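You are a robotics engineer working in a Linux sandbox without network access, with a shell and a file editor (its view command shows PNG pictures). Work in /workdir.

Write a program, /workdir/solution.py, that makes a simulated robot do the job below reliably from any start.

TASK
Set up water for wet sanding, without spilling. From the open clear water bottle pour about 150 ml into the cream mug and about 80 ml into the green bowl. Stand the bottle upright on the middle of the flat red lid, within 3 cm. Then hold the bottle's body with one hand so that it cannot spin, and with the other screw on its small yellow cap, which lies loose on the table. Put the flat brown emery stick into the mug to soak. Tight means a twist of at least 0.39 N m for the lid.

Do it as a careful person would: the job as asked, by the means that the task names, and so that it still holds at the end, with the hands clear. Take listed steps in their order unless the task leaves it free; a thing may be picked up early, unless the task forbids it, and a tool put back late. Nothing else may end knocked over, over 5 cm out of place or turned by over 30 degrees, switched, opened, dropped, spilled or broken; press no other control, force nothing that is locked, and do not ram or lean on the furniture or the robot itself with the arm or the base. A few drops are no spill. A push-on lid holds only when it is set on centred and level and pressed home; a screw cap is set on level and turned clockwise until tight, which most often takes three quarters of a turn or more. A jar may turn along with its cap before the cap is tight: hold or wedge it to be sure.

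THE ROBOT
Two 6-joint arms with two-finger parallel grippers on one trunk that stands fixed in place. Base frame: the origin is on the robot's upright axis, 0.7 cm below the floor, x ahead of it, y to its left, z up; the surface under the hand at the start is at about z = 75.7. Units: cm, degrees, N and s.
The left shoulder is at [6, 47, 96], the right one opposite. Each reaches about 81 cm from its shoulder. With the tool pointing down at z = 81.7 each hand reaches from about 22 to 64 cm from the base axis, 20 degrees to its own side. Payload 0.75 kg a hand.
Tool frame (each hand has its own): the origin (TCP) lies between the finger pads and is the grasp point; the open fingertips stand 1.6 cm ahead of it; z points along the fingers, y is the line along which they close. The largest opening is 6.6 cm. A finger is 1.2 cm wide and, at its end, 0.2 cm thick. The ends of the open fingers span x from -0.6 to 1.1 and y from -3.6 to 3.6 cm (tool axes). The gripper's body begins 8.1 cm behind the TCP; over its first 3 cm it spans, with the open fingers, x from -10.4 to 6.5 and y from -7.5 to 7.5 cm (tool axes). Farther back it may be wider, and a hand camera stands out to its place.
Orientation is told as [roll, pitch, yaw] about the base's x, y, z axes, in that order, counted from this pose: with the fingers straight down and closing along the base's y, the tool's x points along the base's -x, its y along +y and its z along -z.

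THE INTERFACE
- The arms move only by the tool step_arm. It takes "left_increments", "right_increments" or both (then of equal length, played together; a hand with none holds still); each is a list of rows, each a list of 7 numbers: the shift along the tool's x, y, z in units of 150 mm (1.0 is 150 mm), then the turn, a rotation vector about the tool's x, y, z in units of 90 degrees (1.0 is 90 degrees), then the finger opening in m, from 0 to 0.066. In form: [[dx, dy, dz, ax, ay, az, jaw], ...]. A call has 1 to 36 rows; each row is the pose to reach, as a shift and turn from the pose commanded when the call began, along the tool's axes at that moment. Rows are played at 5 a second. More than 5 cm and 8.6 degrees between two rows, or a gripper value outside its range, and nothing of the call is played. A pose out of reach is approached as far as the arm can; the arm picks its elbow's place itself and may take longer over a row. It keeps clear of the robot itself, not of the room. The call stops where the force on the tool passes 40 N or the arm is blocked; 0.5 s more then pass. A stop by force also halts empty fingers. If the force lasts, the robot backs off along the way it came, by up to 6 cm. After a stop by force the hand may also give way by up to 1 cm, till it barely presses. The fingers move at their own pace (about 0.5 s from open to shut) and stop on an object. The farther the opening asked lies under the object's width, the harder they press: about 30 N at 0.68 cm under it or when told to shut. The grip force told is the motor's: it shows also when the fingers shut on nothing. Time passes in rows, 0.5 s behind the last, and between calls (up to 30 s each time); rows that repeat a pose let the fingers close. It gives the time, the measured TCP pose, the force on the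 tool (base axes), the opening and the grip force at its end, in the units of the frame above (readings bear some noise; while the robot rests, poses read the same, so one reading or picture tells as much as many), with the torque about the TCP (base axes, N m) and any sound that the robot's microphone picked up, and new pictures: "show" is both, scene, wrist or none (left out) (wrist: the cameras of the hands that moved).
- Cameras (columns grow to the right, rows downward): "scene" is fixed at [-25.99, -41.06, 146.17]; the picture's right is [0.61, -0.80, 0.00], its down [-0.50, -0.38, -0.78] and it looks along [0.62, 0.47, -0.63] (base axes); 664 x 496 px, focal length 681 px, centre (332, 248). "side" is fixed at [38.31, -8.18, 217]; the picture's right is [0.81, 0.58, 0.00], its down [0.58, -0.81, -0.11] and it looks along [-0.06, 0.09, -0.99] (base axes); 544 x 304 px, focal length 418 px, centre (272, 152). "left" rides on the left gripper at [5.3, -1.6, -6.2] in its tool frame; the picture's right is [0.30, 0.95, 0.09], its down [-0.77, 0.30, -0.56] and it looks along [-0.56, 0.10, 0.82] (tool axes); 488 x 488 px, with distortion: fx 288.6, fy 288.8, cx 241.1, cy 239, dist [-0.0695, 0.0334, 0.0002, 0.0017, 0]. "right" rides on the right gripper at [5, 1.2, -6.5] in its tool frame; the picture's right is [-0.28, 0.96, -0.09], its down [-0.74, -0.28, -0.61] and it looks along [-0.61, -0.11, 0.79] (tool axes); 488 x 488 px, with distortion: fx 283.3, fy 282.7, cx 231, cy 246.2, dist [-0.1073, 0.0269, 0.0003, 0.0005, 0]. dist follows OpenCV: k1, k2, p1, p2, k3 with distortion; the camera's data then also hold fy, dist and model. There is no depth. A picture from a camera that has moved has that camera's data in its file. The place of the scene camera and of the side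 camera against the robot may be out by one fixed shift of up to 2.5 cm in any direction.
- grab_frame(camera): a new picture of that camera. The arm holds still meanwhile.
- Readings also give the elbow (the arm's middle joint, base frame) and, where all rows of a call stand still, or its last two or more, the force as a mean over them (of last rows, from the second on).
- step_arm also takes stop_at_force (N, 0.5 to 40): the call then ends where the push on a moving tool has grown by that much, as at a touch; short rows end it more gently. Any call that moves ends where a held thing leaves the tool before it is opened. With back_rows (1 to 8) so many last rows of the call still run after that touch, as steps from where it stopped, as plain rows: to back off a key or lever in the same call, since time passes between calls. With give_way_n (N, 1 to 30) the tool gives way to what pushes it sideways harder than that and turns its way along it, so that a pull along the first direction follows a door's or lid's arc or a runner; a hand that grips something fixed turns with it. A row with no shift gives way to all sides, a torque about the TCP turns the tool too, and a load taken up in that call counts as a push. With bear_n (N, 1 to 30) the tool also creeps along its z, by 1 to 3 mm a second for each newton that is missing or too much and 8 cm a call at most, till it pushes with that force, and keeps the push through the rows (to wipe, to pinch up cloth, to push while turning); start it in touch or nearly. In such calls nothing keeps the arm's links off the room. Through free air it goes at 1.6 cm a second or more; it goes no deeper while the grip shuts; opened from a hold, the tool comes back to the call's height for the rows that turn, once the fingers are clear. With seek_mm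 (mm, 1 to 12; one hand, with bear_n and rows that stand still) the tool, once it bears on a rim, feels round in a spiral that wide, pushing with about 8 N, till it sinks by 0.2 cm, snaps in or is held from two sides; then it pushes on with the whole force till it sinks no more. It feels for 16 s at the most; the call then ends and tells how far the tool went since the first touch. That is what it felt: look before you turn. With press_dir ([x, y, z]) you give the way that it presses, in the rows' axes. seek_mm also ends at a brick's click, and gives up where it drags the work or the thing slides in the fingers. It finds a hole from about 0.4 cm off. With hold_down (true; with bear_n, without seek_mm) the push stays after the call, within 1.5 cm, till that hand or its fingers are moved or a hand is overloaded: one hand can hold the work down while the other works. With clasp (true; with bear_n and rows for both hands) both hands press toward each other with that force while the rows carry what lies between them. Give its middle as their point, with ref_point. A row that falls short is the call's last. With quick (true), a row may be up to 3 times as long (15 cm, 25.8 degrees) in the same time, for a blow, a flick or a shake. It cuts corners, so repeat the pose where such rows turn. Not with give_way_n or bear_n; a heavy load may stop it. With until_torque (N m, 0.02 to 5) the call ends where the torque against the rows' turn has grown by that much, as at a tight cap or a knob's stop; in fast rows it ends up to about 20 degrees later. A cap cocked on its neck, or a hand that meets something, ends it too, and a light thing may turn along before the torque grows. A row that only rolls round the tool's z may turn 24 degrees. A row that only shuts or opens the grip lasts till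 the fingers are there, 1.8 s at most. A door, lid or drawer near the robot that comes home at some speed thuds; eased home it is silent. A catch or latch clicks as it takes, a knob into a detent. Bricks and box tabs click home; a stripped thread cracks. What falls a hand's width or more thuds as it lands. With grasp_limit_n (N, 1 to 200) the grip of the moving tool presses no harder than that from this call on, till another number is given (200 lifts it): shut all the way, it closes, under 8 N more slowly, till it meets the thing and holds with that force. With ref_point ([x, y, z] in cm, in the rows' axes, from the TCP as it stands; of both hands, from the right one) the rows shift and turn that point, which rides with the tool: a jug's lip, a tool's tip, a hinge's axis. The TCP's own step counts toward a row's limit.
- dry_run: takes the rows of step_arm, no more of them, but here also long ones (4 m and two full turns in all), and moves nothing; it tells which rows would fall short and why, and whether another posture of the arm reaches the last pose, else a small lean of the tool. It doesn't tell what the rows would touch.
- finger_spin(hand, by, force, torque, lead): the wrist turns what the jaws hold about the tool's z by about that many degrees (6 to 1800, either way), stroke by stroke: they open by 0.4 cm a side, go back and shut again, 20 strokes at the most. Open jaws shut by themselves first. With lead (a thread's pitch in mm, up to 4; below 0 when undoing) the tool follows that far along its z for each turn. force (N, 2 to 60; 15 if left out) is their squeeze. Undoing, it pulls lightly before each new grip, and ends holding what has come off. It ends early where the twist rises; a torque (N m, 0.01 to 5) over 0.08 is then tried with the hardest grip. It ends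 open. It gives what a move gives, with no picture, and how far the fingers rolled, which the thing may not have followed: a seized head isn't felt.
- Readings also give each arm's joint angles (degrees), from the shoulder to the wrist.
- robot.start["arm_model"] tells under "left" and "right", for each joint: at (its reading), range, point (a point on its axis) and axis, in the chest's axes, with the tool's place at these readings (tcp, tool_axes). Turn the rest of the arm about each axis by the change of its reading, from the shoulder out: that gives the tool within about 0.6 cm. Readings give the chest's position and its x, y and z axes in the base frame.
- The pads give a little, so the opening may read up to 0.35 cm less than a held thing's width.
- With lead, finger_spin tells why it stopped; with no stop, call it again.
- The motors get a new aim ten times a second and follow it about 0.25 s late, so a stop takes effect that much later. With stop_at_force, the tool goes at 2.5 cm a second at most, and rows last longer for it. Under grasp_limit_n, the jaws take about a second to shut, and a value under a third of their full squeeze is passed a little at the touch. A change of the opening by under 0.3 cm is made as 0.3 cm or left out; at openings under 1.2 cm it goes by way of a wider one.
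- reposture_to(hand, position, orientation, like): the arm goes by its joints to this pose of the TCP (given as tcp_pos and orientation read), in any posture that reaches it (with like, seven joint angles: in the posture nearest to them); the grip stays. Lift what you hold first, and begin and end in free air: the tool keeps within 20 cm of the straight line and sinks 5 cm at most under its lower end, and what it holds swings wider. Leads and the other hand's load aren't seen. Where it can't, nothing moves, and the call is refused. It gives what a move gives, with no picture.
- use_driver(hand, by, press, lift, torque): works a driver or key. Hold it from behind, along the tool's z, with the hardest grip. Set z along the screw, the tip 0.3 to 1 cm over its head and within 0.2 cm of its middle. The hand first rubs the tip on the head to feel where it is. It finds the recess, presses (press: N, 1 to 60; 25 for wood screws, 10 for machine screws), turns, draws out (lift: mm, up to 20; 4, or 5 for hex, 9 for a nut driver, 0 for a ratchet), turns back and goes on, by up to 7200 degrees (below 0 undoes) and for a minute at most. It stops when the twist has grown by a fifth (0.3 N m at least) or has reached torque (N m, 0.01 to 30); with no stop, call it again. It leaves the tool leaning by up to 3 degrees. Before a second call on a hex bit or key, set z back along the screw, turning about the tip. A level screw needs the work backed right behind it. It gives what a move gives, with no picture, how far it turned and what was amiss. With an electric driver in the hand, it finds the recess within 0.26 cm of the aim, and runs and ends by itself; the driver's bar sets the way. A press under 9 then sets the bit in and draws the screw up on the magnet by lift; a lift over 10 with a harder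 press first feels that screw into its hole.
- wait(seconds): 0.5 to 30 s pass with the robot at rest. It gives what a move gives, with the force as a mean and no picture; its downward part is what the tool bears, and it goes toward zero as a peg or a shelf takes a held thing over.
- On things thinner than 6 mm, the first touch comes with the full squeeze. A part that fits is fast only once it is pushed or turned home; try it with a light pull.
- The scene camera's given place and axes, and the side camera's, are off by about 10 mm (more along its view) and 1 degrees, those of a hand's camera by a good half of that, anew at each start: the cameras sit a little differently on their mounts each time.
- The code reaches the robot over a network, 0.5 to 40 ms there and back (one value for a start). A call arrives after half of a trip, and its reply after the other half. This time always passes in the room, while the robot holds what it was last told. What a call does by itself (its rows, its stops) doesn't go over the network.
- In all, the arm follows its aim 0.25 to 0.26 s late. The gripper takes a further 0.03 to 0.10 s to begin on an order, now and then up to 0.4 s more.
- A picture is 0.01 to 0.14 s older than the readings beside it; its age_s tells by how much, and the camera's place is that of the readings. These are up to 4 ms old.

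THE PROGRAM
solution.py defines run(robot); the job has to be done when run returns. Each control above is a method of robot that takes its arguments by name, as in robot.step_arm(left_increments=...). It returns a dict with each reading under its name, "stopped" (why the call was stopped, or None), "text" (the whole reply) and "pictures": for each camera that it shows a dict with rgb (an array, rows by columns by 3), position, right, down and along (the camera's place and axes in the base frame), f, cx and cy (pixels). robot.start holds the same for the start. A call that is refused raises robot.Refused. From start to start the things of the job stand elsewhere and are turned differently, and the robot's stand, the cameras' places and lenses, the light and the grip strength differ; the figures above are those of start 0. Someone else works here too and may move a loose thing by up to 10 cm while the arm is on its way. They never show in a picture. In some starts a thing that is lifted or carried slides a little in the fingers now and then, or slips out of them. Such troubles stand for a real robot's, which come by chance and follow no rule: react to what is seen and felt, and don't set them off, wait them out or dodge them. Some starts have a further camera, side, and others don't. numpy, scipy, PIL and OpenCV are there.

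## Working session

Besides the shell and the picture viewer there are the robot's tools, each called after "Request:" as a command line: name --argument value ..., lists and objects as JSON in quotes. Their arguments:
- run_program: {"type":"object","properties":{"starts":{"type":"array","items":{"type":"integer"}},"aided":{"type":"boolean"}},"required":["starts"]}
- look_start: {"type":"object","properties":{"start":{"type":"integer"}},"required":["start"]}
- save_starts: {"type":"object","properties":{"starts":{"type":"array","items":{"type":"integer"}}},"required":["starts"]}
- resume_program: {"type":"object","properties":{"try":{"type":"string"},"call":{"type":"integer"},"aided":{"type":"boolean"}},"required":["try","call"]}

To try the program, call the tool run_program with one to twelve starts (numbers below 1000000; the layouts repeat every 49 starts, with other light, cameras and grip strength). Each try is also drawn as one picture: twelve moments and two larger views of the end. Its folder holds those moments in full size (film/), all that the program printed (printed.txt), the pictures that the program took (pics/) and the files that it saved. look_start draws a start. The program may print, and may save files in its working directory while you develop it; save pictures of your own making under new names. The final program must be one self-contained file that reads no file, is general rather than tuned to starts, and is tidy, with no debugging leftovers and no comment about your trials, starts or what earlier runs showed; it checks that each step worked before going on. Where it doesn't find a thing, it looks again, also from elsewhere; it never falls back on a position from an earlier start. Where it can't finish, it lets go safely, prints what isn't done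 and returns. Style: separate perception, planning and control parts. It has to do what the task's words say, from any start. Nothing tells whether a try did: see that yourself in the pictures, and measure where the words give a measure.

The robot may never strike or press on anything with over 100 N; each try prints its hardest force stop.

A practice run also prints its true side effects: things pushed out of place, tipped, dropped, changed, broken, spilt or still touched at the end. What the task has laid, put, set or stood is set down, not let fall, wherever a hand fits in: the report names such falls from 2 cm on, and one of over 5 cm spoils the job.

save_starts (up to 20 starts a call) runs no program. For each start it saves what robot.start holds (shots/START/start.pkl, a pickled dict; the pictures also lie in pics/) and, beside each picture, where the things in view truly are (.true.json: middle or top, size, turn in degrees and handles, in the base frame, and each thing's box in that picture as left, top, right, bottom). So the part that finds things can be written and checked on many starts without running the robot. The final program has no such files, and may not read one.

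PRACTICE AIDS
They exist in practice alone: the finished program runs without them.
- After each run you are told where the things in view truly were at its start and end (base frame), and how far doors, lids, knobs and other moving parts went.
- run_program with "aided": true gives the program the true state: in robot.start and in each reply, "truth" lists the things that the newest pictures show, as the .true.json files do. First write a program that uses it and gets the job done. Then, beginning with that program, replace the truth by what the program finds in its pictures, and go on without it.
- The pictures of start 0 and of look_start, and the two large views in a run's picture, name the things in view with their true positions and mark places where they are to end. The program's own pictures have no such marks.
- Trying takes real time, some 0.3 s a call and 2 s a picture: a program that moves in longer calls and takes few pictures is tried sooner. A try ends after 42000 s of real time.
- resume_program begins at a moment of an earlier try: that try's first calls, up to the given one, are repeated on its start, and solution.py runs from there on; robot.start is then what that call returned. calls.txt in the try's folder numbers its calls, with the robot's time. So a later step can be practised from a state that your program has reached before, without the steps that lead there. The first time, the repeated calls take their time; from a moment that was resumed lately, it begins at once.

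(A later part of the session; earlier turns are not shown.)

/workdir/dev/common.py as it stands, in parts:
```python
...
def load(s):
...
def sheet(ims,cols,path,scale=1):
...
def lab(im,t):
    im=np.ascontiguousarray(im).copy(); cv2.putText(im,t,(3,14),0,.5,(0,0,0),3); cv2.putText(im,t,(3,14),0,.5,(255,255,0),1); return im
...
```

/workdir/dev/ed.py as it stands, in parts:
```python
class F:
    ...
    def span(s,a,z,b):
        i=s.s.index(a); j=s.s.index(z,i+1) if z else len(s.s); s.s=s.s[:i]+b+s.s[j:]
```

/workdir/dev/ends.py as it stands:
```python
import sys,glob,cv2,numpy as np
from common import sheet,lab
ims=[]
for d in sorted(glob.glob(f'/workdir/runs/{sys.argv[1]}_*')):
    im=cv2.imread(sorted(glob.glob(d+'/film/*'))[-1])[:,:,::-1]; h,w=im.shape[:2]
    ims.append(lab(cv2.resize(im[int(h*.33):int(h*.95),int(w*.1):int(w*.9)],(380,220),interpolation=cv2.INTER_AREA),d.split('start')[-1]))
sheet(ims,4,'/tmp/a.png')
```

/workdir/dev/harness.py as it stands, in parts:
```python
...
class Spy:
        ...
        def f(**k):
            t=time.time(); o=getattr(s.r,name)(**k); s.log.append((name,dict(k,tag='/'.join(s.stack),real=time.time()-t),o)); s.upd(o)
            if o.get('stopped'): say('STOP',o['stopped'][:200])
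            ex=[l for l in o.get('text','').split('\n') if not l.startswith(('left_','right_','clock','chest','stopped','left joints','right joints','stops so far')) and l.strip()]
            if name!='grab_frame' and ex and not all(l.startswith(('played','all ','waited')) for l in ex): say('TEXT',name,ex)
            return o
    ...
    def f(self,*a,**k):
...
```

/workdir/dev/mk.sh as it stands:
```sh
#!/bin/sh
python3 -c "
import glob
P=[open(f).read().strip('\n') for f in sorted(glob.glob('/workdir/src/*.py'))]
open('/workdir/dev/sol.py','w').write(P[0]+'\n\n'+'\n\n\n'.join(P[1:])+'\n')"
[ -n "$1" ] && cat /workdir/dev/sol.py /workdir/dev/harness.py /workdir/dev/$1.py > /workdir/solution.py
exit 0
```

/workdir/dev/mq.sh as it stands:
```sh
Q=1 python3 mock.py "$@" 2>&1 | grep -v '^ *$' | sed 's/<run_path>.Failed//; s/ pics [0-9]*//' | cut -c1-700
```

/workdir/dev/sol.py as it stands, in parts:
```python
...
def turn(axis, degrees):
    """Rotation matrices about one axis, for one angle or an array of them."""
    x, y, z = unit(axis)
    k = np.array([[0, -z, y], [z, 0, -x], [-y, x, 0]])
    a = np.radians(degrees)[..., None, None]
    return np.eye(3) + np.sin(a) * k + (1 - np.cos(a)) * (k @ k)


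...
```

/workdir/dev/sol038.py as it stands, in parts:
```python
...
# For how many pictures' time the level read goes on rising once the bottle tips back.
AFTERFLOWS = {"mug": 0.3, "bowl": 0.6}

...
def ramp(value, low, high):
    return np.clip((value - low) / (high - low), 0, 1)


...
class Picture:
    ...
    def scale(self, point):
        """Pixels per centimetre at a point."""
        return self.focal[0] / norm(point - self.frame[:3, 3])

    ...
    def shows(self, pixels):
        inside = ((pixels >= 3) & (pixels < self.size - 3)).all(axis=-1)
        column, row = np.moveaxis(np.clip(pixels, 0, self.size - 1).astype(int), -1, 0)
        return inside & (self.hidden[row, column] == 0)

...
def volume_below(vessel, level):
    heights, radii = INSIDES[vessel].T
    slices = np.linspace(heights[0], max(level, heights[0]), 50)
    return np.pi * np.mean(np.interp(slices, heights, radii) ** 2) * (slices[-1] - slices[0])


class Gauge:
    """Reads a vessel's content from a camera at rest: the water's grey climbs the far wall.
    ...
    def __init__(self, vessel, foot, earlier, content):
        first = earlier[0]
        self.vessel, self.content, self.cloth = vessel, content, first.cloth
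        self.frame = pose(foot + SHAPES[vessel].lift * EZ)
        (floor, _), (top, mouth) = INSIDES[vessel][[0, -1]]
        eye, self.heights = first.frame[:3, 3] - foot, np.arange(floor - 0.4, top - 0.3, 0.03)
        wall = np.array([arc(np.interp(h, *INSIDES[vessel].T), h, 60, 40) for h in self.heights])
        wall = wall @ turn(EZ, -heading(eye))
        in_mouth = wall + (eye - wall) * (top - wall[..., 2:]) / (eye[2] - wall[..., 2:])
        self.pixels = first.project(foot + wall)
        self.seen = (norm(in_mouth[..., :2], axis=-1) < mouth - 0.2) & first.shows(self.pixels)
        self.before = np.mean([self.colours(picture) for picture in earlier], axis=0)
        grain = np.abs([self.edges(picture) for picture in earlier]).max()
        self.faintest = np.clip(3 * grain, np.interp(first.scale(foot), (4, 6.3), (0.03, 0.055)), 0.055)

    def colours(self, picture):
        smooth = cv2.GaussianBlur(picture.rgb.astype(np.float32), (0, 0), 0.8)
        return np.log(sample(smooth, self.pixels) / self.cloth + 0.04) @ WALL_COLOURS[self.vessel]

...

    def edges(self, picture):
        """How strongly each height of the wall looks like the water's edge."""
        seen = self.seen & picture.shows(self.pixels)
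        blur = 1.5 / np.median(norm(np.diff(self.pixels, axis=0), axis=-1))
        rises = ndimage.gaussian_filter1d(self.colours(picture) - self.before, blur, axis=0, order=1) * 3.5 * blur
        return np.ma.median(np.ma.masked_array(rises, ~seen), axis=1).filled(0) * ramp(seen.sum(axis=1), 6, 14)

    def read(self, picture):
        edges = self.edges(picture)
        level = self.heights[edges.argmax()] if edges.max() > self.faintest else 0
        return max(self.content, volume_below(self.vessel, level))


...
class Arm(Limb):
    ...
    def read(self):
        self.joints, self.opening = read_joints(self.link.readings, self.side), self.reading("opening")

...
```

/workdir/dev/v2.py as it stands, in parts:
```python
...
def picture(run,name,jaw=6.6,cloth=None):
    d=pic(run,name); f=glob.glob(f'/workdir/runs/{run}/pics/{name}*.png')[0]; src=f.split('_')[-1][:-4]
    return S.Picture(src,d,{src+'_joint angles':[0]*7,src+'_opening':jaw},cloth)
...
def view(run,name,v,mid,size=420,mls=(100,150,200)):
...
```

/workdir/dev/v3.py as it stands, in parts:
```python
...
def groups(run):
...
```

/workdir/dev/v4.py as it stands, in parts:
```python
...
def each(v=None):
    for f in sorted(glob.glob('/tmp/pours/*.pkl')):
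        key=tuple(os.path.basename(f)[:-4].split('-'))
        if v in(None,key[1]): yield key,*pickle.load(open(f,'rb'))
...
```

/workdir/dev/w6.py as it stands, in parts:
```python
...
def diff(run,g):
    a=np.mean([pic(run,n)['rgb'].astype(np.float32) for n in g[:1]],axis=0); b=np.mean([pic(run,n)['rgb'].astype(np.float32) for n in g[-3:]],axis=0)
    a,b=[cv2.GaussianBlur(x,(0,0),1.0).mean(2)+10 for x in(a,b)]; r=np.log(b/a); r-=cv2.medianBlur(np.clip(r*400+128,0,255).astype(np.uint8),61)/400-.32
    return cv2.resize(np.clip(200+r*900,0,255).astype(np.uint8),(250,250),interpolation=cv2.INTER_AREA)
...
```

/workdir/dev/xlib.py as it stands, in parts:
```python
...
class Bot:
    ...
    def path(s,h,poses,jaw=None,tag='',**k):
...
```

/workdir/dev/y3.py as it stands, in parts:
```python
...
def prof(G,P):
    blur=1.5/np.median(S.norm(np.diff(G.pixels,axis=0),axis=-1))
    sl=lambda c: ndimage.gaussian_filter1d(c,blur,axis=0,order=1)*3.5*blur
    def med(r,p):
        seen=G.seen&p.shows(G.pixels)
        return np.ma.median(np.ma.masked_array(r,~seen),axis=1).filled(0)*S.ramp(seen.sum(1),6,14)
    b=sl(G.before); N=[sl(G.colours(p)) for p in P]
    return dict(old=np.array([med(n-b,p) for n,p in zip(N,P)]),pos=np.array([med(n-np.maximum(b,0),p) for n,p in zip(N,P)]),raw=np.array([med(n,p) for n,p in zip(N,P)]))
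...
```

```bash
cd /workdir/dev; cat > y5.py <<'E'
import pickle,numpy as np,sys,cv2
from scipy import ndimage
from common import sheet,lab
D=pickle.load(open('/tmp/prof.pkl','rb'))
for v in('mug','bowl'):
    for n in('old','pos'):
        r=[]
        for key,d in D.items():
            if key[1]!=v: continue
            E=d['pos']; ref=ndimage.median_filter(np.where(E.max(1)>d['faint'],d['ml'][E.argmax(1)],0),3)
            late=(np.maximum.accumulate(ref)>(80 if v=='mug' else 40))&(np.maximum.accumulate(ref)<200)
            if not late.any(): continue
            E=d[n]; k=E.argmax(1); s=E.max(1)+1e-6; ml=np.where(s>d['faint'],d['ml'][k],0)
            far=np.abs(d['h'][None]-d['h'][k][:,None])>max(0.9,6/d['scale']); second=np.where(far,E,-1).max(1)
            r.append((key[0],float(s[late].min()/d['faint']),float((second/s)[late].max()),int((np.abs(ml-ref)[late]>25).sum()),np.abs(np.diff(ml[late],2)).clip(0,30).mean() if late.sum()>2 else 0))
        A=np.array([x[1:] for x in r])
        print(v,n,len(r),'sig',np.percentile(A[:,0],[5,10,25,50]).round(2),'2nd',np.percentile(A[:,1],[50,75,90,95]).round(2),'wild',A[:,2].sum(),[x[0] for x in r if x[3]],'jitter',A[:,3].mean().round(1))
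        print('    weak',' '.join(f'{x[0]}:{x[1]:.1f}' for x in sorted(r,key=lambda x:x[1])[:9]))
        print('    2nd ',' '.join(f'{x[0]}:{x[2]:.2f}' for x in sorted(r,key=lambda x:-x[2])[:9]))
ims=[]
for n in('old','pos'):
    for k in('39_513','32_326','34_348','33_334','39_501','39_496','36_453'):
        d=next(d for key,d in D.items() if key[:2]==(k,'mug'))
        ims.append(lab(np.dstack([cv2.resize(np.clip(100+d[n][:65].T[::-1]*900,0,255).astype(np.uint8),(200,240),interpolation=cv2.INTER_NEAREST)]*3),k+n))
sheet(ims,7,'/tmp/a.png')
for k,v in(('39_501','bowl'),('39_536','bowl'),('39_496','mug')):
    d=next(d for key,d in D.items() if key[:2]==(k,v)); E=d['pos']; print(k,' '.join(f"{d['ml'][e.argmax()]:.0f}/{e.max()*1000:.0f}" for e in E if e.max()>.03))
E
python3 y5.py
```

```text
mug old 75 sig [1.02 1.05 1.25 1.8 ] 2nd [0.4  0.65 0.81 0.9 ] wild 7.0 ['32_325', '33_334', '37_446', '39_513'] jitter 8.5
    weak 20_108:0.5 30_207:1.0 31_297:1.0 20_115:1.0 36_460:1.0 20_144:1.0 33_332:1.0 20_158:1.1 20_152:1.1
    2nd  39_513:0.99 33_334:0.95 32_326:0.94 34_348:0.91 39_501:0.90 36_458:0.88 36_443:0.85 37_458:0.81 36_446:0.80
mug pos 75 sig [1.   1.02 1.2  1.67] 2nd [0.3  0.39 0.75 0.81] wild 3.0 ['33_334', '37_446'] jitter 8.6
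    weak 20_108:0.5 33_334:0.9 32_325:0.9 30_207:1.0 31_297:1.0 20_115:1.0 36_460:1.0 20_144:1.0 33_332:1.0
    2nd  33_334:0.92 38_446:0.92 36_446:0.90 39_501:0.84 36_458:0.80 39_498:0.79 37_446:0.78 37_458:0.75 32_326:0.74
bowl old 75 sig [1.06 1.18 1.95 2.27] 2nd [0.13 0.19 0.25 0.26] wild 0.0 [] jitter 6.6
    weak 20_149:0.8 30_217:1.0 20_108:1.0 31_314:1.1 33_333:1.1 31_307:1.1 20_153:1.1 20_110:1.2 20_144:1.2
    2nd  36_465:0.39 33_333:0.30 32_326:0.27 34_381:0.27 34_430:0.26 39_531:0.25 37_442:0.25 34_353:0.25 37_446:0.25
bowl pos 75 sig [1.05 1.18 1.84 2.14] 2nd [0.1  0.15 0.19 0.2 ] wild 0.0 [] jitter 6.3
    weak 20_149:0.8 33_333:1.0 30_217:1.0 20_108:1.0 31_314:1.1 31_307:1.1 20_153:1.1 20_110:1.2 20_144:1.2
    2nd  34_430:0.24 36_446:0.24 34_353:0.23 37_446:0.21 34_388:0.20 32_320:0.20 32_326:0.19 39_531:0.19 37_442:0.19
39_501 4/38 3/32 15/46 14/96 3/31 18/150 23/141 28/160 38/144 52/137 49/141 56/150 68/149 67/151 68/167 67/114 84/125 73/147 76/140 90/142 88/131 93/134 93/132 95/136
39_536 26/40 3/42 18/86 32/90 28/154 38/136 50/178 58/144 59/200 68/161 70/158 73/153 77/163 79/136 79/137 79/136 79/138 79/137 79/135 79/135 77/136 79/139 79/139 79/136 79/136 79/136 77/137 77/143 77/145 77/145 77/143 87/126 77/139 77/138 77/139
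39_496 13/80 20/57 9/30 6/86 9/105 6/120 7/134 9/141 15/127 36/81 41/91 59/97 63/106 76/107 77/116 94/96 105/115 113/111 111/99 121/132 122/107 132/101 133/112 141/119 140/118 147/139 146/134 142/131
```

View /tmp/a.png

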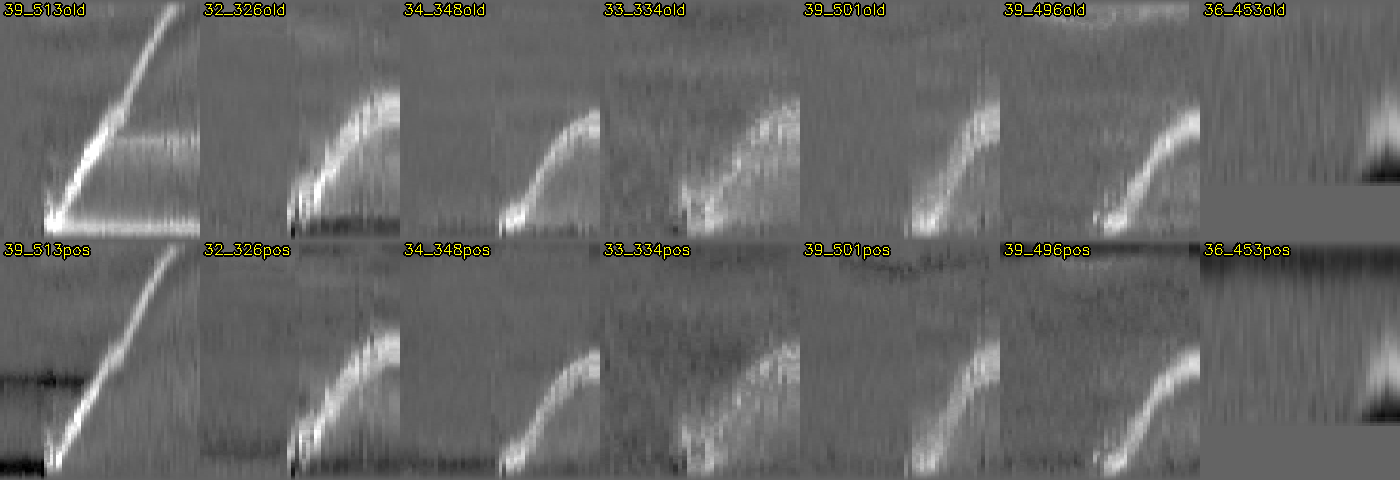

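```bash
cd /workdir/dev; python3 - <<'E'
from ed import F
with F('25') as f:
    f('grain = np.abs([self.edges(picture) for picture in earlier]).max()','grain = np.max([self.edges(picture) for picture in earlier])')
    f.span('    def edges(self, picture):','    def read(self, picture):','''    def rises(self, colours, seen):
        blur = 1.5 / np.median(norm(np.diff(self.pixels, axis=0), axis=-1))
        rises = ndimage.gaussian_filter1d(colours, blur, axis=0, order=1) * 3.5 * blur
        return np.ma.median(np.ma.masked_array(rises, ~seen), axis=1).filled(0) * ramp(seen.sum(axis=1), 6, 14)

    def edges(self, picture):
        """How strongly each height of the wall shows a new edge. A shadow's edge that the water hides is none."""
        seen = self.seen & picture.shows(self.pixels)
        return self.rises(self.colours(picture) - self.before, seen) + np.minimum(self.rises(self.before, seen), 0)

''')
with F('05') as f: f('"bowl": 0.6}','"bowl": 1.0}')
E
sed -n 26,55p ../src/25_water.py; sh mk.sh; cat > y6.py <<'E'
from v4 import *
import sol038 as O
from scipy import ndimage
R={}
for key,P,foot in each():
    v=key[1]; n=5 if int(key[0][:2])>=34 else 3
    Gs=dict(new=S.Gauge(v,foot,P[:n],0),old=O.Gauge(v,foot,P[:n],0)); ml0=np.array([S.volume_below(v,h) for h in Gs['new'].heights])
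    for name,G in Gs.items():
        E=np.array([G.edges(p) for p in P]); k=E.argmax(1); s=E.max(1)+1e-6; ml=np.where(s>G.faintest,ml0[k],0)
        if name=='new': ref=ndimage.median_filter(ml,5,mode='nearest'); top=np.maximum.accumulate(ref); late=(top>(80 if v=='mug' else 40))&(top<330)
        if not late.any(): continue
        far=np.abs(G.heights[None]-G.heights[k][:,None])>max(0.9,6/P[0].scale(foot)); second=np.where(far,E,-1).max(1)
        if key[0]=='39_513': print(name,ml.round().astype(int)[10:62]); late&=np.arange(len(E))<55
        R.setdefault((v,name),[]).append((key[0],np.median(s[late])/G.faintest,(second/s)[late].max(),(np.abs(ml-ref)[late]>25).sum(),np.median(ml[-3:]),((ml>top+45)&~late).sum(),G.faintest))
for (v,name),r in R.items():
    A=np.array([x[1:] for x in r]); d=A[:,3]-np.array([x[4] for x in R[v,'old']])
    print(v,name,len(r),'sig',np.percentile(A[:,0],[0,5,25,50]).round(2),'2nd',np.percentile(A[:,1],[50,75,90,95]).round(2),'wild',[(x[0],int(x[3])) for x in r if x[3]],'early false',[(x[0],int(x[5])) for x in r if x[5]],'dml',np.percentile(d,[0,5,50,95,100]).round(1),'faint',A[:,5].mean().round(4))
E
python3 y6.py
```

```text
        self.pixels = first.project(foot + wall)
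        self.seen = (norm(in_mouth[..., :2], axis=-1) < mouth - 0.2) & first.shows(self.pixels)
        self.before = np.mean([self.colours(picture) for picture in earlier], axis=0)
        grain = np.max([self.edges(picture) for picture in earlier])
        self.faintest = np.clip(3 * grain, np.interp(first.scale(foot), (4, 6.3), (0.03, 0.055)), 0.055)

    def colours(self, picture):
        smooth = cv2.GaussianBlur(picture.rgb.astype(np.float32), (0, 0), 0.8)
        return np.log(sample(smooth, self.pixels) / self.cloth + 0.04) @ WALL_COLOURS[self.vessel]

    def shows_vessel(self, picture):
        sighting = Sighting(picture, SHAPES[self.vessel], self.frame, picture.pixels_for(1.2, self.frame))
        return sighting.cover > 0.25 and sighting.distance(self.frame[:3, 3]) < 1.0

    def rises(self, colours, seen):
        blur = 1.5 / np.median(norm(np.diff(self.pixels, axis=0), axis=-1))
        rises = ndimage.gaussian_filter1d(colours, blur, axis=0, order=1) * 3.5 * blur
        return np.ma.median(np.ma.masked_array(rises, ~seen), axis=1).filled(0) * ramp(seen.sum(axis=1), 6, 14)

    def edges(self, picture):
        """How strongly each height of the wall shows a new edge. A shadow's edge that the water hides is none."""
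        seen = self.seen & picture.shows(self.pixels)
        return self.rises(self.colours(picture) - self.before, seen) + np.minimum(self.rises(self.before, seen), 0)

    def read(self, picture):
        edges = self.edges(picture)
        level = self.heights[edges.argmax()] if edges.max() > self.faintest else 0
        return max(self.content, volume_below(self.vessel, level))


new [  0   0   0   0  13   7  12   8  12  13  30  48  47  56  68  71  88  91 105 109 107 113 118 131 138 140 147 158 163 161 178 192 198 213 217 226 238 248 258 261 272 280 290 299 303 310 308   0   0
   0   0   0]
old [  0   0   0   0   8   5   9   8  12  13  11   4  47  56  68  71  88 106 106 109 108 113 121 130 134 140 137 158 163 161   1   0 198   4 217 226 238 244   2 261 272   5 290   4 303   7   3   0   0
   5   5   6]
bowl new 75 sig [0.96 1.09 2.3  2.64] 2nd [0.11 0.16 0.23 0.24] wild [('34_355', 3)] early false [('33_333', 1)] dml [-6.2 -2.1  0.   1.6  3.2] faint 0.0537
bowl old 75 sig [0.96 1.09 2.4  2.77] 2nd [0.13 0.19 0.25 0.26] wild [('34_355', 5)] early false [('33_333', 2), ('36_453', 2)] dml [0. 0. 0. 0. 0.] faint 0.0537
mug new 74 sig [0.63 1.05 1.99 2.21] 2nd [0.36 0.51 0.75 0.81] wild [('33_334', 3), ('34_402', 1), ('37_446', 1)] early false [('32_330', 1), ('33_332', 1), ('33_334', 1), ('33_335', 1), ('34_353', 2), ('34_381', 1), ('34_402', 2)] dml [-12.6  -2.7   0.    2.3  18.4] faint 0.0511
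mug old 74 sig [0.63 1.05 2.03 2.31] 2nd [0.41 0.62 0.81 0.9 ] wild [('33_334', 3), ('36_446', 1), ('37_446', 1), ('39_501', 1), ('39_513', 6)] early false [('32_323', 1), ('32_330', 1), ('33_332', 1), ('33_334', 1), ('34_381', 1), ('34_402', 2), ('36_441', 1), ('39_496', 4), ('39_498', 2), ('39_517', 1)] dml [0. 0. 0. 0. 0.] faint 0.0514
```

```bash
cd /workdir/dev; cat >> y6.py <<'E'
print([(a[0],round(a[4]),round(b[4])) for a,b in zip(R['mug','new'],R['mug','old']) if abs(a[4]-b[4])>4])
E
python3 y6.py | tail -1; cp sol.py /workdir/solution.py; cp sol.py sol040.py; awk 'length>120' sol.py | wc -l; python3 -m pyflakes sol.py 2>&1 | head -3; SOL=/workdir/dev/sol.py sh mq.sh '[7,23,33,44]' 5 | cut -c1-200
```

```text
[('33_334', 156, 138), ('34_353', 152, 146), ('36_451', 140, 150), ('36_479', 144, 156), ('37_458', 139, 134)]
0
python3.13: No module named pyflakes
7 sim 453 cpu 33 ml 149/79/0 lid 0.6 slip cap,fall cap 4,moved bowl@342,tight,slip stick,fall stick 4,soak,moved bowl@437 
23 sim 479 cpu 38 ml 151/80/0 lid 0.5 slip cap,fall cap 4,slip bottle,tight,slip stick,fall stick 4,soak 
33 sim 538 cpu 41 ml 152/77/0 lid 0.2 slip bottle,moved bowl@185,slip cap,fall cap 4,tight,slip stick,fall stick 4,soak 
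44 sim 488 cpu 37 ml 149/80/0 lid 0.3 slip bottle,moved mug@286,moved stick@343,tight,slip stick,fall stick 4,soak 
```

Request:
run_program --starts '[513,546,548,552,557,561,565,568,572,577,581,586]'

```text
start 513: the program ran to its end; ended at 536 s after 366 calls; force stops 0; side effects: none; picture: runs/040_start513/film.png
truly, at the start (base frame, cm): water bottle middle [43.8, -3.4, 86.0], turned -44.0 degrees; mug middle [37.3, 8.5, 80.1], turned 54.0 degrees; bowl middle [47.3, -21.6, 77.6], turned 155.0 degrees; lid middle [27.3, -6.5, 77.2], turned 91.0 degrees; emery stick middle [35.7, -22.5, 75.9], turned -98.0 degrees; lid middle [28.7, 4.9, 76.0], turned 99.0 degrees; cord lock button middle [53.3, 6.9, 75.9], slid to -0.0 (shut 0.0, open 0.4); cord lock middle [54.3, 7.5, 75.9], turned 34.0 degrees; springless cord lock middle [52.8, 21.0, 75.9], turned 58.0 degrees; blocked cord lock middle [55.2, 10.9, 75.9], turned 143.0 degrees; cord lock button middle [54.2, 17.3, 75.9], slid to -0.0 (shut 0.0, open 0.4); cord lock button middle [55.3, 14.4, 75.9], slid to -0.0 (shut 0.0, open 0.4); blocked cord lock middle [54.9, 16.4, 75.9], turned -144.0 degrees; cord lock button middle [55.9, 11.8, 75.9], slid to -0.0 (shut 0.0, open 0.4); cord lock button middle [53.4, 22.0, 75.9], slid to -0.0 (shut 0.0, open 0.4); cord lock middle [56.2, 13.7, 75.9], turned -129.0 degrees
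truly, at the end (base frame, cm): water bottle middle [27.2, -6.6, 88.3], turned 31.0 degrees; mug middle [37.3, 8.5, 80.1], turned 54.0 degrees; bowl middle [47.3, -21.6, 77.6], turned 155.0 degrees; lid middle [27.3, -6.6, 77.2], turned 91.0 degrees; emery stick middle [36.9, 5.6, 83.0], turned 112.0 degrees
truly, parts that move: cord lock button slides from 0 (shut) to 4 (open) mm: -0 at the start, -0 to -0 on the way, -0 at the end
Done: about 146 ml in the mug and 79 ml in the bowl.

start 546: the program ran to its end; ended at 643 s after 433 calls; force stops 0; side effects: none; picture: runs/040_start546/film.png
truly, at the start (base frame, cm): water bottle middle [40.7, 9.5, 85.8], turned 50.0 degrees; mug middle [40.1, 22.4, 79.9], turned 138.0 degrees; bowl middle [45.8, -8.3, 77.4], turned 100.0 degrees; lid middle [28.4, -1.8, 77.0], turned 95.0 degrees; emery stick middle [31.8, -19.2, 75.6], turned 134.0 degrees; lid middle [29.1, 9.7, 75.8], turned 142.0 degrees; cord lock button middle [51.6, 16.5, 75.7], slid to -0.0 (shut 0.0, open 0.4); springless cord lock middle [48.3, 30.2, 75.7], turned 70.0 degrees; cord lock middle [52.4, 17.3, 75.7], turned 46.0 degrees; cord lock button middle [50.4, 26.9, 75.7], slid to -0.0 (shut 0.0, open 0.4); blocked cord lock middle [52.6, 20.8, 75.7], turned 155.0 degrees; blocked cord lock middle [51.2, 26.1, 75.7], turned -133.0 degrees; cord lock button middle [52.0, 24.2, 75.7], slid to -0.0 (shut 0.0, open 0.4); cord lock button middle [53.1, 21.8, 75.7], slid to -0.0 (shut 0.0, open 0.4); cord lock middle [53.0, 23.7, 75.7], turned -118.0 degrees; cord lock button middle [55.5, 20.2, 75.7], slid to -0.0 (shut 0.0, open 0.4)
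truly, at the end (base frame, cm): water bottle middle [28.3, -1.7, 88.1], turned 52.0 degrees; mug middle [40.1, 22.4, 79.9], turned 138.0 degrees; bowl middle [45.8, -8.3, 77.4], turned 100.0 degrees; lid middle [28.4, -1.8, 77.0], turned 95.0 degrees; emery stick middle [41.0, 19.6, 82.7], turned 79.0 degrees
truly, parts that move: cord lock button slides from 0 (shut) to 4 (open) mm: -0 at the start, -0 to -0 on the way, -0 at the end
Done: about 150 ml in the mug and 79 ml in the bowl.

start 548: the program ran to its end; ended at 608 s after 413 calls; force stops 0; side effects: none; picture: runs/040_start548/film.png
truly, at the start (base frame, cm): water bottle middle [41.3, 6.3, 86.1], turned 127.0 degrees; mug middle [36.7, 27.3, 80.2], turned 78.0 degrees; bowl middle [43.4, -15.1, 77.7], turned 79.0 degrees; lid middle [27.5, -1.8, 77.3], turned 88.0 degrees; emery stick middle [33.7, -20.0, 75.9], turned -97.0 degrees; lid middle [29.2, 9.2, 76.1], turned 82.0 degrees; cord lock button middle [52.8, 13.5, 76.0], slid to -0.0 (shut 0.0, open 0.4); springless cord lock middle [51.1, 27.5, 76.0], turned 63.0 degrees; cord lock button middle [52.8, 23.9, 76.0], slid to -0.0 (shut 0.0, open 0.4); cord lock middle [53.7, 14.2, 76.0], turned 39.0 degrees; blocked cord lock middle [54.3, 17.6, 76.0], turned 148.0 degrees; blocked cord lock middle [53.6, 23.0, 76.0], turned -140.0 degrees; cord lock button middle [54.1, 21.1, 76.0], slid to -0.0 (shut 0.0, open 0.4); cord lock button middle [51.7, 28.5, 76.0], slid to -0.0 (shut 0.0, open 0.4); cord lock button middle [54.9, 18.5, 76.0], slid to -0.0 (shut 0.0, open 0.4); cord lock middle [55.1, 20.4, 76.0], turned -125.0 degrees
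truly, at the end (base frame, cm): water bottle middle [27.7, -2.3, 88.4], turned 139.0 degrees; mug middle [36.7, 27.3, 80.2], turned 78.0 degrees; bowl middle [43.4, -15.1, 77.7], turned 79.0 degrees; lid middle [27.6, -1.8, 77.3], turned 88.0 degrees; emery stick middle [35.1, 24.4, 83.0], turned 47.0 degrees
truly, parts that move: cord lock button slides from 0 (shut) to 4 (open) mm: -0 at the start, -0 to -0 on the way, -0 at the end
Done: about 152 ml in the mug and 85 ml in the bowl.

start 552: the program ran to its end; ended at 535 s after 381 calls; force stops 0; side effects: none; picture: runs/040_start552/film.png
truly, at the start (base frame, cm): water bottle middle [42.8, 3.6, 84.7], turned -6.0 degrees; mug middle [44.3, 22.1, 78.8], turned -172.0 degrees; bowl middle [48.9, -16.2, 76.3], turned 109.0 degrees; lid middle [30.1, -3.1, 75.9], turned 88.0 degrees; emery stick middle [27.7, -18.4, 74.5], turned 161.0 degrees; lid middle [31.2, 8.5, 74.7], turned 116.0 degrees; cord lock button middle [55.3, 12.3, 74.6], slid to -0.0 (shut 0.0, open 0.4); cord lock middle [56.2, 13.0, 74.6], turned 39.0 degrees; blocked cord lock middle [56.8, 16.4, 74.6], turned 148.0 degrees; springless cord lock middle [53.5, 26.4, 74.6], turned 63.0 degrees; cord lock button middle [56.6, 20.0, 74.6], slid to -0.0 (shut 0.0, open 0.4); blocked cord lock middle [56.0, 21.9, 74.6], turned -139.0 degrees; cord lock middle [57.5, 19.3, 74.6], turned -124.0 degrees; cord lock button middle [59.6, 15.6, 74.6], slid to -0.0 (shut 0.0, open 0.4); cord lock middle [60.7, 15.6, 74.6], turned -90.0 degrees; cord lock button middle [59.4, 23.5, 74.6], slid to -0.0 (shut 0.0, open 0.4)
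truly, at the end (base frame, cm): water bottle middle [30.2, -4.2, 87.0], turned 20.0 degrees; mug middle [44.3, 22.1, 78.8], turned -172.0 degrees; bowl middle [48.9, -16.2, 76.3], turned 109.0 degrees; lid middle [30.0, -3.1, 75.9], turned 88.0 degrees; emery stick middle [45.8, 20.8, 81.6], turned 76.0 degrees
truly, parts that move: cord lock button slides from 0 (shut) to 4 (open) mm: -0 at the start, -0 to -0 on the way, -0 at the end
Done: about 148 ml in the mug and 79 ml in the bowl.

start 557: the program ran to its end; ended at 545 s after 372 calls; force stops 0; side effects: none; picture: runs/040_start557/film.png
truly, at the start (base frame, cm): water bottle middle [45.0, 6.3, 86.0], turned -132.0 degrees; mug middle [28.6, 26.4, 80.1], turned -174.0 degrees; bowl middle [48.1, -9.5, 77.6], turned 78.0 degrees; lid middle [29.8, -1.8, 77.2], turned 81.0 degrees; emery stick middle [37.2, -19.2, 75.9], turned 75.0 degrees; lid middle [31.8, 10.3, 76.0], turned 33.0 degrees
truly, at the end (base frame, cm): water bottle middle [29.3, -2.6, 88.3], turned -162.0 degrees; mug middle [28.6, 26.4, 80.1], turned -174.0 degrees; bowl middle [48.1, -9.5, 77.6], turned 78.0 degrees; lid middle [29.8, -1.8, 77.2], turned 81.0 degrees; emery stick middle [29.7, 25.1, 82.9], turned 67.0 degrees; lid middle [29.3, -2.6, 98.7], turned 165.0 degrees
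truly, parts that move: cord lock button slides from 0 (shut) to 4 (open) mm: -0 at the start, -0 to -0 on the way, -0 at the end
Done: about 145 ml in the mug and 74 ml in the bowl.

start 561: the program ran to its end; ended at 590 s after 393 calls; force stops 0; side effects: none; picture: runs/040_start561/film.png
truly, at the start (base frame, cm): water bottle middle [43.5, 8.1, 85.2], turned 35.0 degrees; mug middle [24.5, 24.9, 79.3], turned -60.0 degrees; bowl middle [56.8, 2.8, 76.8], turned 145.0 degrees; lid middle [37.5, -2.1, 76.4], turned 129.0 degrees; emery stick middle [47.2, -15.4, 75.0], turned -113.0 degrees; cord lock button middle [39.7, 33.9, 75.1], slid to -0.0 (shut 0.0, open 0.4); blocked cord lock middle [40.8, 33.7, 75.1], turned -98.0 degrees; cord lock button middle [42.5, 32.7, 75.1], slid to -0.0 (shut 0.0, open 0.4); blocked cord lock middle [44.9, 30.1, 75.1], turned -171.0 degrees; springless cord lock middle [36.0, 35.5, 75.1], turned 104.0 degrees; cord lock button middle [46.5, 26.0, 75.1], slid to -0.0 (shut 0.0, open 0.4); cord lock button middle [44.8, 31.3, 75.1], slid to -0.0 (shut 0.0, open 0.4); cord lock middle [43.6, 32.8, 75.1], turned -83.0 degrees; cord lock middle [46.7, 27.2, 75.1], turned 80.0 degrees; cord lock button middle [35.7, 36.6, 75.1], slid to -0.0 (shut 0.0, open 0.4); cord lock button middle [47.6, 31.3, 75.1], slid to -0.0 (shut 0.0, open 0.4)
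truly, at the end (base frame, cm): water bottle middle [37.5, -3.1, 87.5], turned 61.0 degrees; mug middle [24.5, 24.9, 79.3], turned -60.0 degrees; bowl middle [56.8, 2.8, 76.8], turned 145.0 degrees; lid middle [37.5, -2.1, 76.4], turned 129.0 degrees; emery stick middle [24.0, 24.8, 82.1], turned 102.0 degrees; lid middle [37.6, -3.1, 97.8], turned -137.0 degrees
truly, parts that move: cord lock button slides from 0 (shut) to 4 (open) mm: -0 at the start, -0 to -0 on the way, -0 at the end
Done: about 144 ml in the mug and 77 ml in the bowl.

start 565: the program ran to its end; ended at 599 s after 420 calls; force stops 0; side effects: none; picture: runs/040_start565/film.png
truly, at the start (base frame, cm): water bottle middle [38.2, 2.9, 84.7], turned -21.0 degrees; mug middle [35.5, 28.7, 78.8], turned 65.0 degrees; bowl middle [45.3, -13.9, 76.3], turned 90.0 degrees; lid middle [27.4, -6.5, 75.9], turned 88.0 degrees; emery stick middle [33.8, -24.6, 74.5], turned 3.0 degrees; lid middle [29.5, 4.9, 74.7], turned 137.0 degrees; springless cord lock middle [50.3, 23.1, 74.6], turned 64.0 degrees; cord lock button middle [52.1, 19.5, 74.6], slid to -0.0 (shut 0.0, open 0.4); cord lock button middle [50.8, 24.2, 74.6], slid to -0.0 (shut 0.0, open 0.4); blocked cord lock middle [52.8, 18.7, 74.6], turned -139.0 degrees; cord lock button middle [52.2, 9.1, 74.6], slid to -0.0 (shut 0.0, open 0.4); cord lock button middle [53.4, 16.8, 74.6], slid to -0.0 (shut 0.0, open 0.4); blocked cord lock middle [53.7, 13.2, 74.6], turned 149.0 degrees; cord lock middle [53.1, 9.9, 74.6], turned 40.0 degrees; cord lock button middle [54.3, 14.2, 74.6], slid to -0.0 (shut 0.0, open 0.4); cord lock middle [54.4, 16.1, 74.6], turned -124.0 degrees
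truly, at the end (base frame, cm): water bottle middle [27.5, -6.7, 87.0], turned 65.0 degrees; mug middle [35.5, 28.7, 78.8], turned 65.0 degrees; bowl middle [45.3, -13.9, 76.3], turned 90.0 degrees; lid middle [28.0, -6.6, 75.9], turned 89.0 degrees; emery stick middle [35.1, 28.6, 81.6], turned -103.0 degrees
truly, parts that move: cord lock button slides from 0 (shut) to 4 (open) mm: -0 at the start, -0 to -0 on the way, -0 at the end
Done: about 150 ml in the mug and 88 ml in the bowl.

start 568: the program ran to its end; ended at 536 s after 370 calls; force stops 0; side effects: none; picture: runs/040_start568/film.png
truly, at the start (base frame, cm): water bottle middle [39.5, 4.5, 85.9], turned -180.0 degrees; mug middle [35.1, 17.1, 80.0], turned 105.0 degrees; bowl middle [44.5, -11.6, 77.5], turned 74.0 degrees; lid middle [28.2, -5.2, 77.1], turned 76.0 degrees; emery stick middle [29.2, -25.5, 75.8], turned 173.0 degrees; lid middle [28.3, 6.9, 75.9], turned 76.0 degrees; cord lock button middle [52.6, 10.4, 75.8], slid to -0.0 (shut 0.0, open 0.4); cord lock middle [53.5, 11.1, 75.8], turned 39.0 degrees; springless cord lock middle [50.9, 24.5, 75.8], turned 63.0 degrees
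truly, at the end (base frame, cm): water bottle middle [28.1, -4.9, 88.2], turned 168.0 degrees; mug middle [35.1, 17.1, 80.0], turned 105.0 degrees; bowl middle [44.5, -11.6, 77.5], turned 74.0 degrees; lid middle [28.2, -5.2, 77.1], turned 76.0 degrees; emery stick middle [34.0, 14.7, 82.9], turned 29.0 degrees; lid middle [28.1, -4.9, 98.6], turned 139.0 degrees
truly, parts that move: cord lock button slides from 0 (shut) to 4 (open) mm: -0 at the start, -0 to -0 on the way, -0 at the end
Done: about 147 ml in the mug and 88 ml in the bowl.

start 572: the program ran to its end; ended at 544 s after 368 calls; force stops 0; side effects: none; picture: runs/040_start572/film.png
truly, at the start (base frame, cm): water bottle middle [39.9, -1.5, 84.7], turned -74.0 degrees; mug middle [39.4, 12.4, 78.8], turned -38.0 degrees; bowl middle [46.7, -12.5, 76.3], turned 108.0 degrees; lid middle [28.4, -6.8, 75.8], turned 85.0 degrees; emery stick middle [28.3, -23.9, 74.5], turned 51.0 degrees; lid middle [29.5, 5.4, 74.7], turned 108.0 degrees; bowl middle [62.6, -12.6, 76.3], turned 89.0 degrees; cord lock button middle [53.3, 9.2, 74.5], slid to -0.0 (shut 0.0, open 0.4); springless cord lock middle [51.5, 23.2, 74.5], turned 63.0 degrees; cord lock middle [54.2, 9.9, 74.5], turned 39.0 degrees; blocked cord lock middle [54.8, 13.3, 74.5], turned 148.0 degrees; blocked cord lock middle [54.0, 18.7, 74.5], turned -139.0 degrees
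truly, at the end (base frame, cm): water bottle middle [28.0, -6.9, 87.0], turned -37.0 degrees; mug middle [39.4, 12.4, 78.8], turned -38.0 degrees; bowl middle [46.7, -12.5, 76.3], turned 108.0 degrees; lid middle [28.6, -6.9, 75.8], turned 85.0 degrees; emery stick middle [39.3, 14.4, 81.6], turned -150.0 degrees
truly, parts that move: cord lock button slides from 0 (shut) to 4 (open) mm: -0 at the start, -0 to -0 on the way, -0 at the end
Done: about 153 ml in the mug and 76 ml in the bowl.

start 577: the program ran to its end; ended at 529 s after 421 calls; force stops 0; side effects: none; picture: runs/040_start577/film.png
truly, at the start (base frame, cm): water bottle middle [50.1, 28.0, 86.5], turned -165.0 degrees; mug middle [53.3, 42.9, 80.6], turned -113.0 degrees; bowl middle [57.7, 13.0, 78.1], turned 171.0 degrees; lid middle [37.4, 23.3, 77.7], turned 87.0 degrees; emery stick middle [45.8, 2.5, 76.4], turned -3.0 degrees; lid middle [39.5, 34.1, 76.5], turned 40.0 degrees
truly, at the end (base frame, cm): water bottle middle [37.2, 21.3, 88.9], turned 179.0 degrees; mug middle [53.3, 42.9, 80.6], turned -113.0 degrees; bowl middle [57.7, 13.0, 78.1], turned 171.0 degrees; lid middle [37.9, 23.2, 77.7], turned 87.0 degrees; emery stick middle [54.5, 43.1, 83.5], turned 110.0 degrees; lid middle [37.4, 21.3, 99.2], turned 128.0 degrees
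truly, parts that move: cord lock button slides from 0 (shut) to 4 (open) mm: -0 at the start, -0 to -0 on the way, -0 at the end
Done: about 148 ml in the mug and 85 ml in the bowl.

start 581: the program ran to its end; ended at 566 s after 441 calls; force stops 0; side effects: none; picture: runs/040_start581/film.png
truly, at the start (base frame, cm): water bottle middle [45.9, 5.6, 84.7], turned 135.0 degrees; mug middle [28.5, 18.2, 78.8], turned -140.0 degrees; bowl middle [50.6, -13.5, 76.3], turned 105.0 degrees; lid middle [31.3, -4.7, 75.9], turned 84.0 degrees; emery stick middle [40.8, -16.9, 74.5], turned 104.0 degrees; lid middle [32.8, 6.5, 74.7], turned 120.0 degrees; bowl middle [65.7, -8.6, 76.3], turned 93.0 degrees
truly, at the end (base frame, cm): water bottle middle [31.7, -5.4, 86.9], turned 175.0 degrees; mug middle [28.5, 18.2, 78.8], turned -141.0 degrees; bowl middle [50.6, -13.5, 76.3], turned 105.0 degrees; lid middle [31.3, -4.7, 75.8], turned 84.0 degrees; emery stick middle [29.4, 17.7, 81.6], turned 75.0 degrees
truly, parts that move: cord lock button slides from 0 (shut) to 4 (open) mm: -0 at the start, -0 to -0 on the way, -0 at the end
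Done: about 155 ml in the mug and 73 ml in the bowl.

start 586: the program ran to its end; ended at 584 s after 385 calls; force stops 0; side effects: none; picture: runs/040_start586/film.png
truly, at the start (base frame, cm): water bottle middle [40.4, 4.5, 85.1], turned -6.0 degrees; mug middle [41.1, 26.5, 79.2], turned -110.0 degrees; bowl middle [45.5, -8.4, 76.7], turned -63.0 degrees; lid middle [29.4, -4.8, 76.3], turned 93.0 degrees; emery stick middle [35.4, -24.9, 74.9], turned -163.0 degrees; lid middle [30.0, 7.5, 75.1], turned 116.0 degrees; springless cord lock middle [52.1, 25.6, 75.0], turned 64.0 degrees; cord lock button middle [52.6, 26.6, 75.0], slid to -0.0 (shut 0.0, open 0.4); cord lock button middle [53.9, 22.0, 75.0], slid to -0.0 (shut 0.0, open 0.4); blocked cord lock middle [54.6, 21.2, 75.0], turned -138.0 degrees; cord lock button middle [55.2, 19.3, 75.0], slid to -0.0 (shut 0.0, open 0.4); blocked cord lock middle [55.5, 15.7, 75.0], turned 149.0 degrees; cord lock middle [56.2, 18.6, 75.0], turned -123.0 degrees; cord lock button middle [54.1, 11.6, 75.0], slid to -0.0 (shut 0.0, open 0.4); cord lock button middle [56.1, 16.7, 75.0], slid to -0.0 (shut 0.0, open 0.4); cord lock middle [55.0, 12.3, 75.0], turned 40.0 degrees
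truly, at the end (base frame, cm): water bottle middle [29.6, -4.5, 87.4], turned 64.0 degrees; mug middle [41.1, 26.5, 79.2], turned -110.0 degrees; bowl middle [45.5, -8.4, 76.7], turned -63.0 degrees; lid middle [29.4, -4.8, 76.3], turned 93.0 degrees; emery stick middle [40.8, 26.8, 82.0], turned 56.0 degrees
truly, parts that move: cord lock button slides from 0 (shut) to 4 (open) mm: -0 at the start, -0 to -0 on the way, -0 at the end
Done: about 144 ml in the mug and 85 ml in the bowl.
```

```bash
cd /workdir/dev; python3 ends.py 040; cp /tmp/a.png /tmp/e.png; cat > y7.py <<'E'
from v4 import *
import v3
from common import load
for v,mls,out in(('mug',(120,150,180),'/tmp/m.png'),('bowl',(60,80,100),'/tmp/b.png')):
    ims=[]
    for d in sorted(glob.glob('/workdir/runs/040_*')):
        run=os.path.basename(d); _,tr,_=load(int(run[-3:])%49); G=v3.groups(run)
        g=G[-1] if v=='bowl' else G[0]; mid=np.array(tr[v]['centre'])
        if v=='mug': mid=mid-1.9*S.turn(S.EZ,tr[v]['yaw'])@S.EX
        ims.append(view(run,g[-1],v,mid,size=300,mls=mls))
    sheet(ims,6,out)
E
python3 y7.py; cmp sol.py ../solution.py && cmp ../solution.py ../runs/040_start586/solution.py && echo same; grep -n "open(\|pickle\|truth\|imwrite\|print(" ../solution.py
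```

```text
same
2047:        print("Done: about {mug:.0f} ml in the mug and {bowl:.0f} ml in the bowl.".format(**job.poured))
2049:        print(f"Not done: {', '.join(name for name, _ in steps)} ({failure}).")
```

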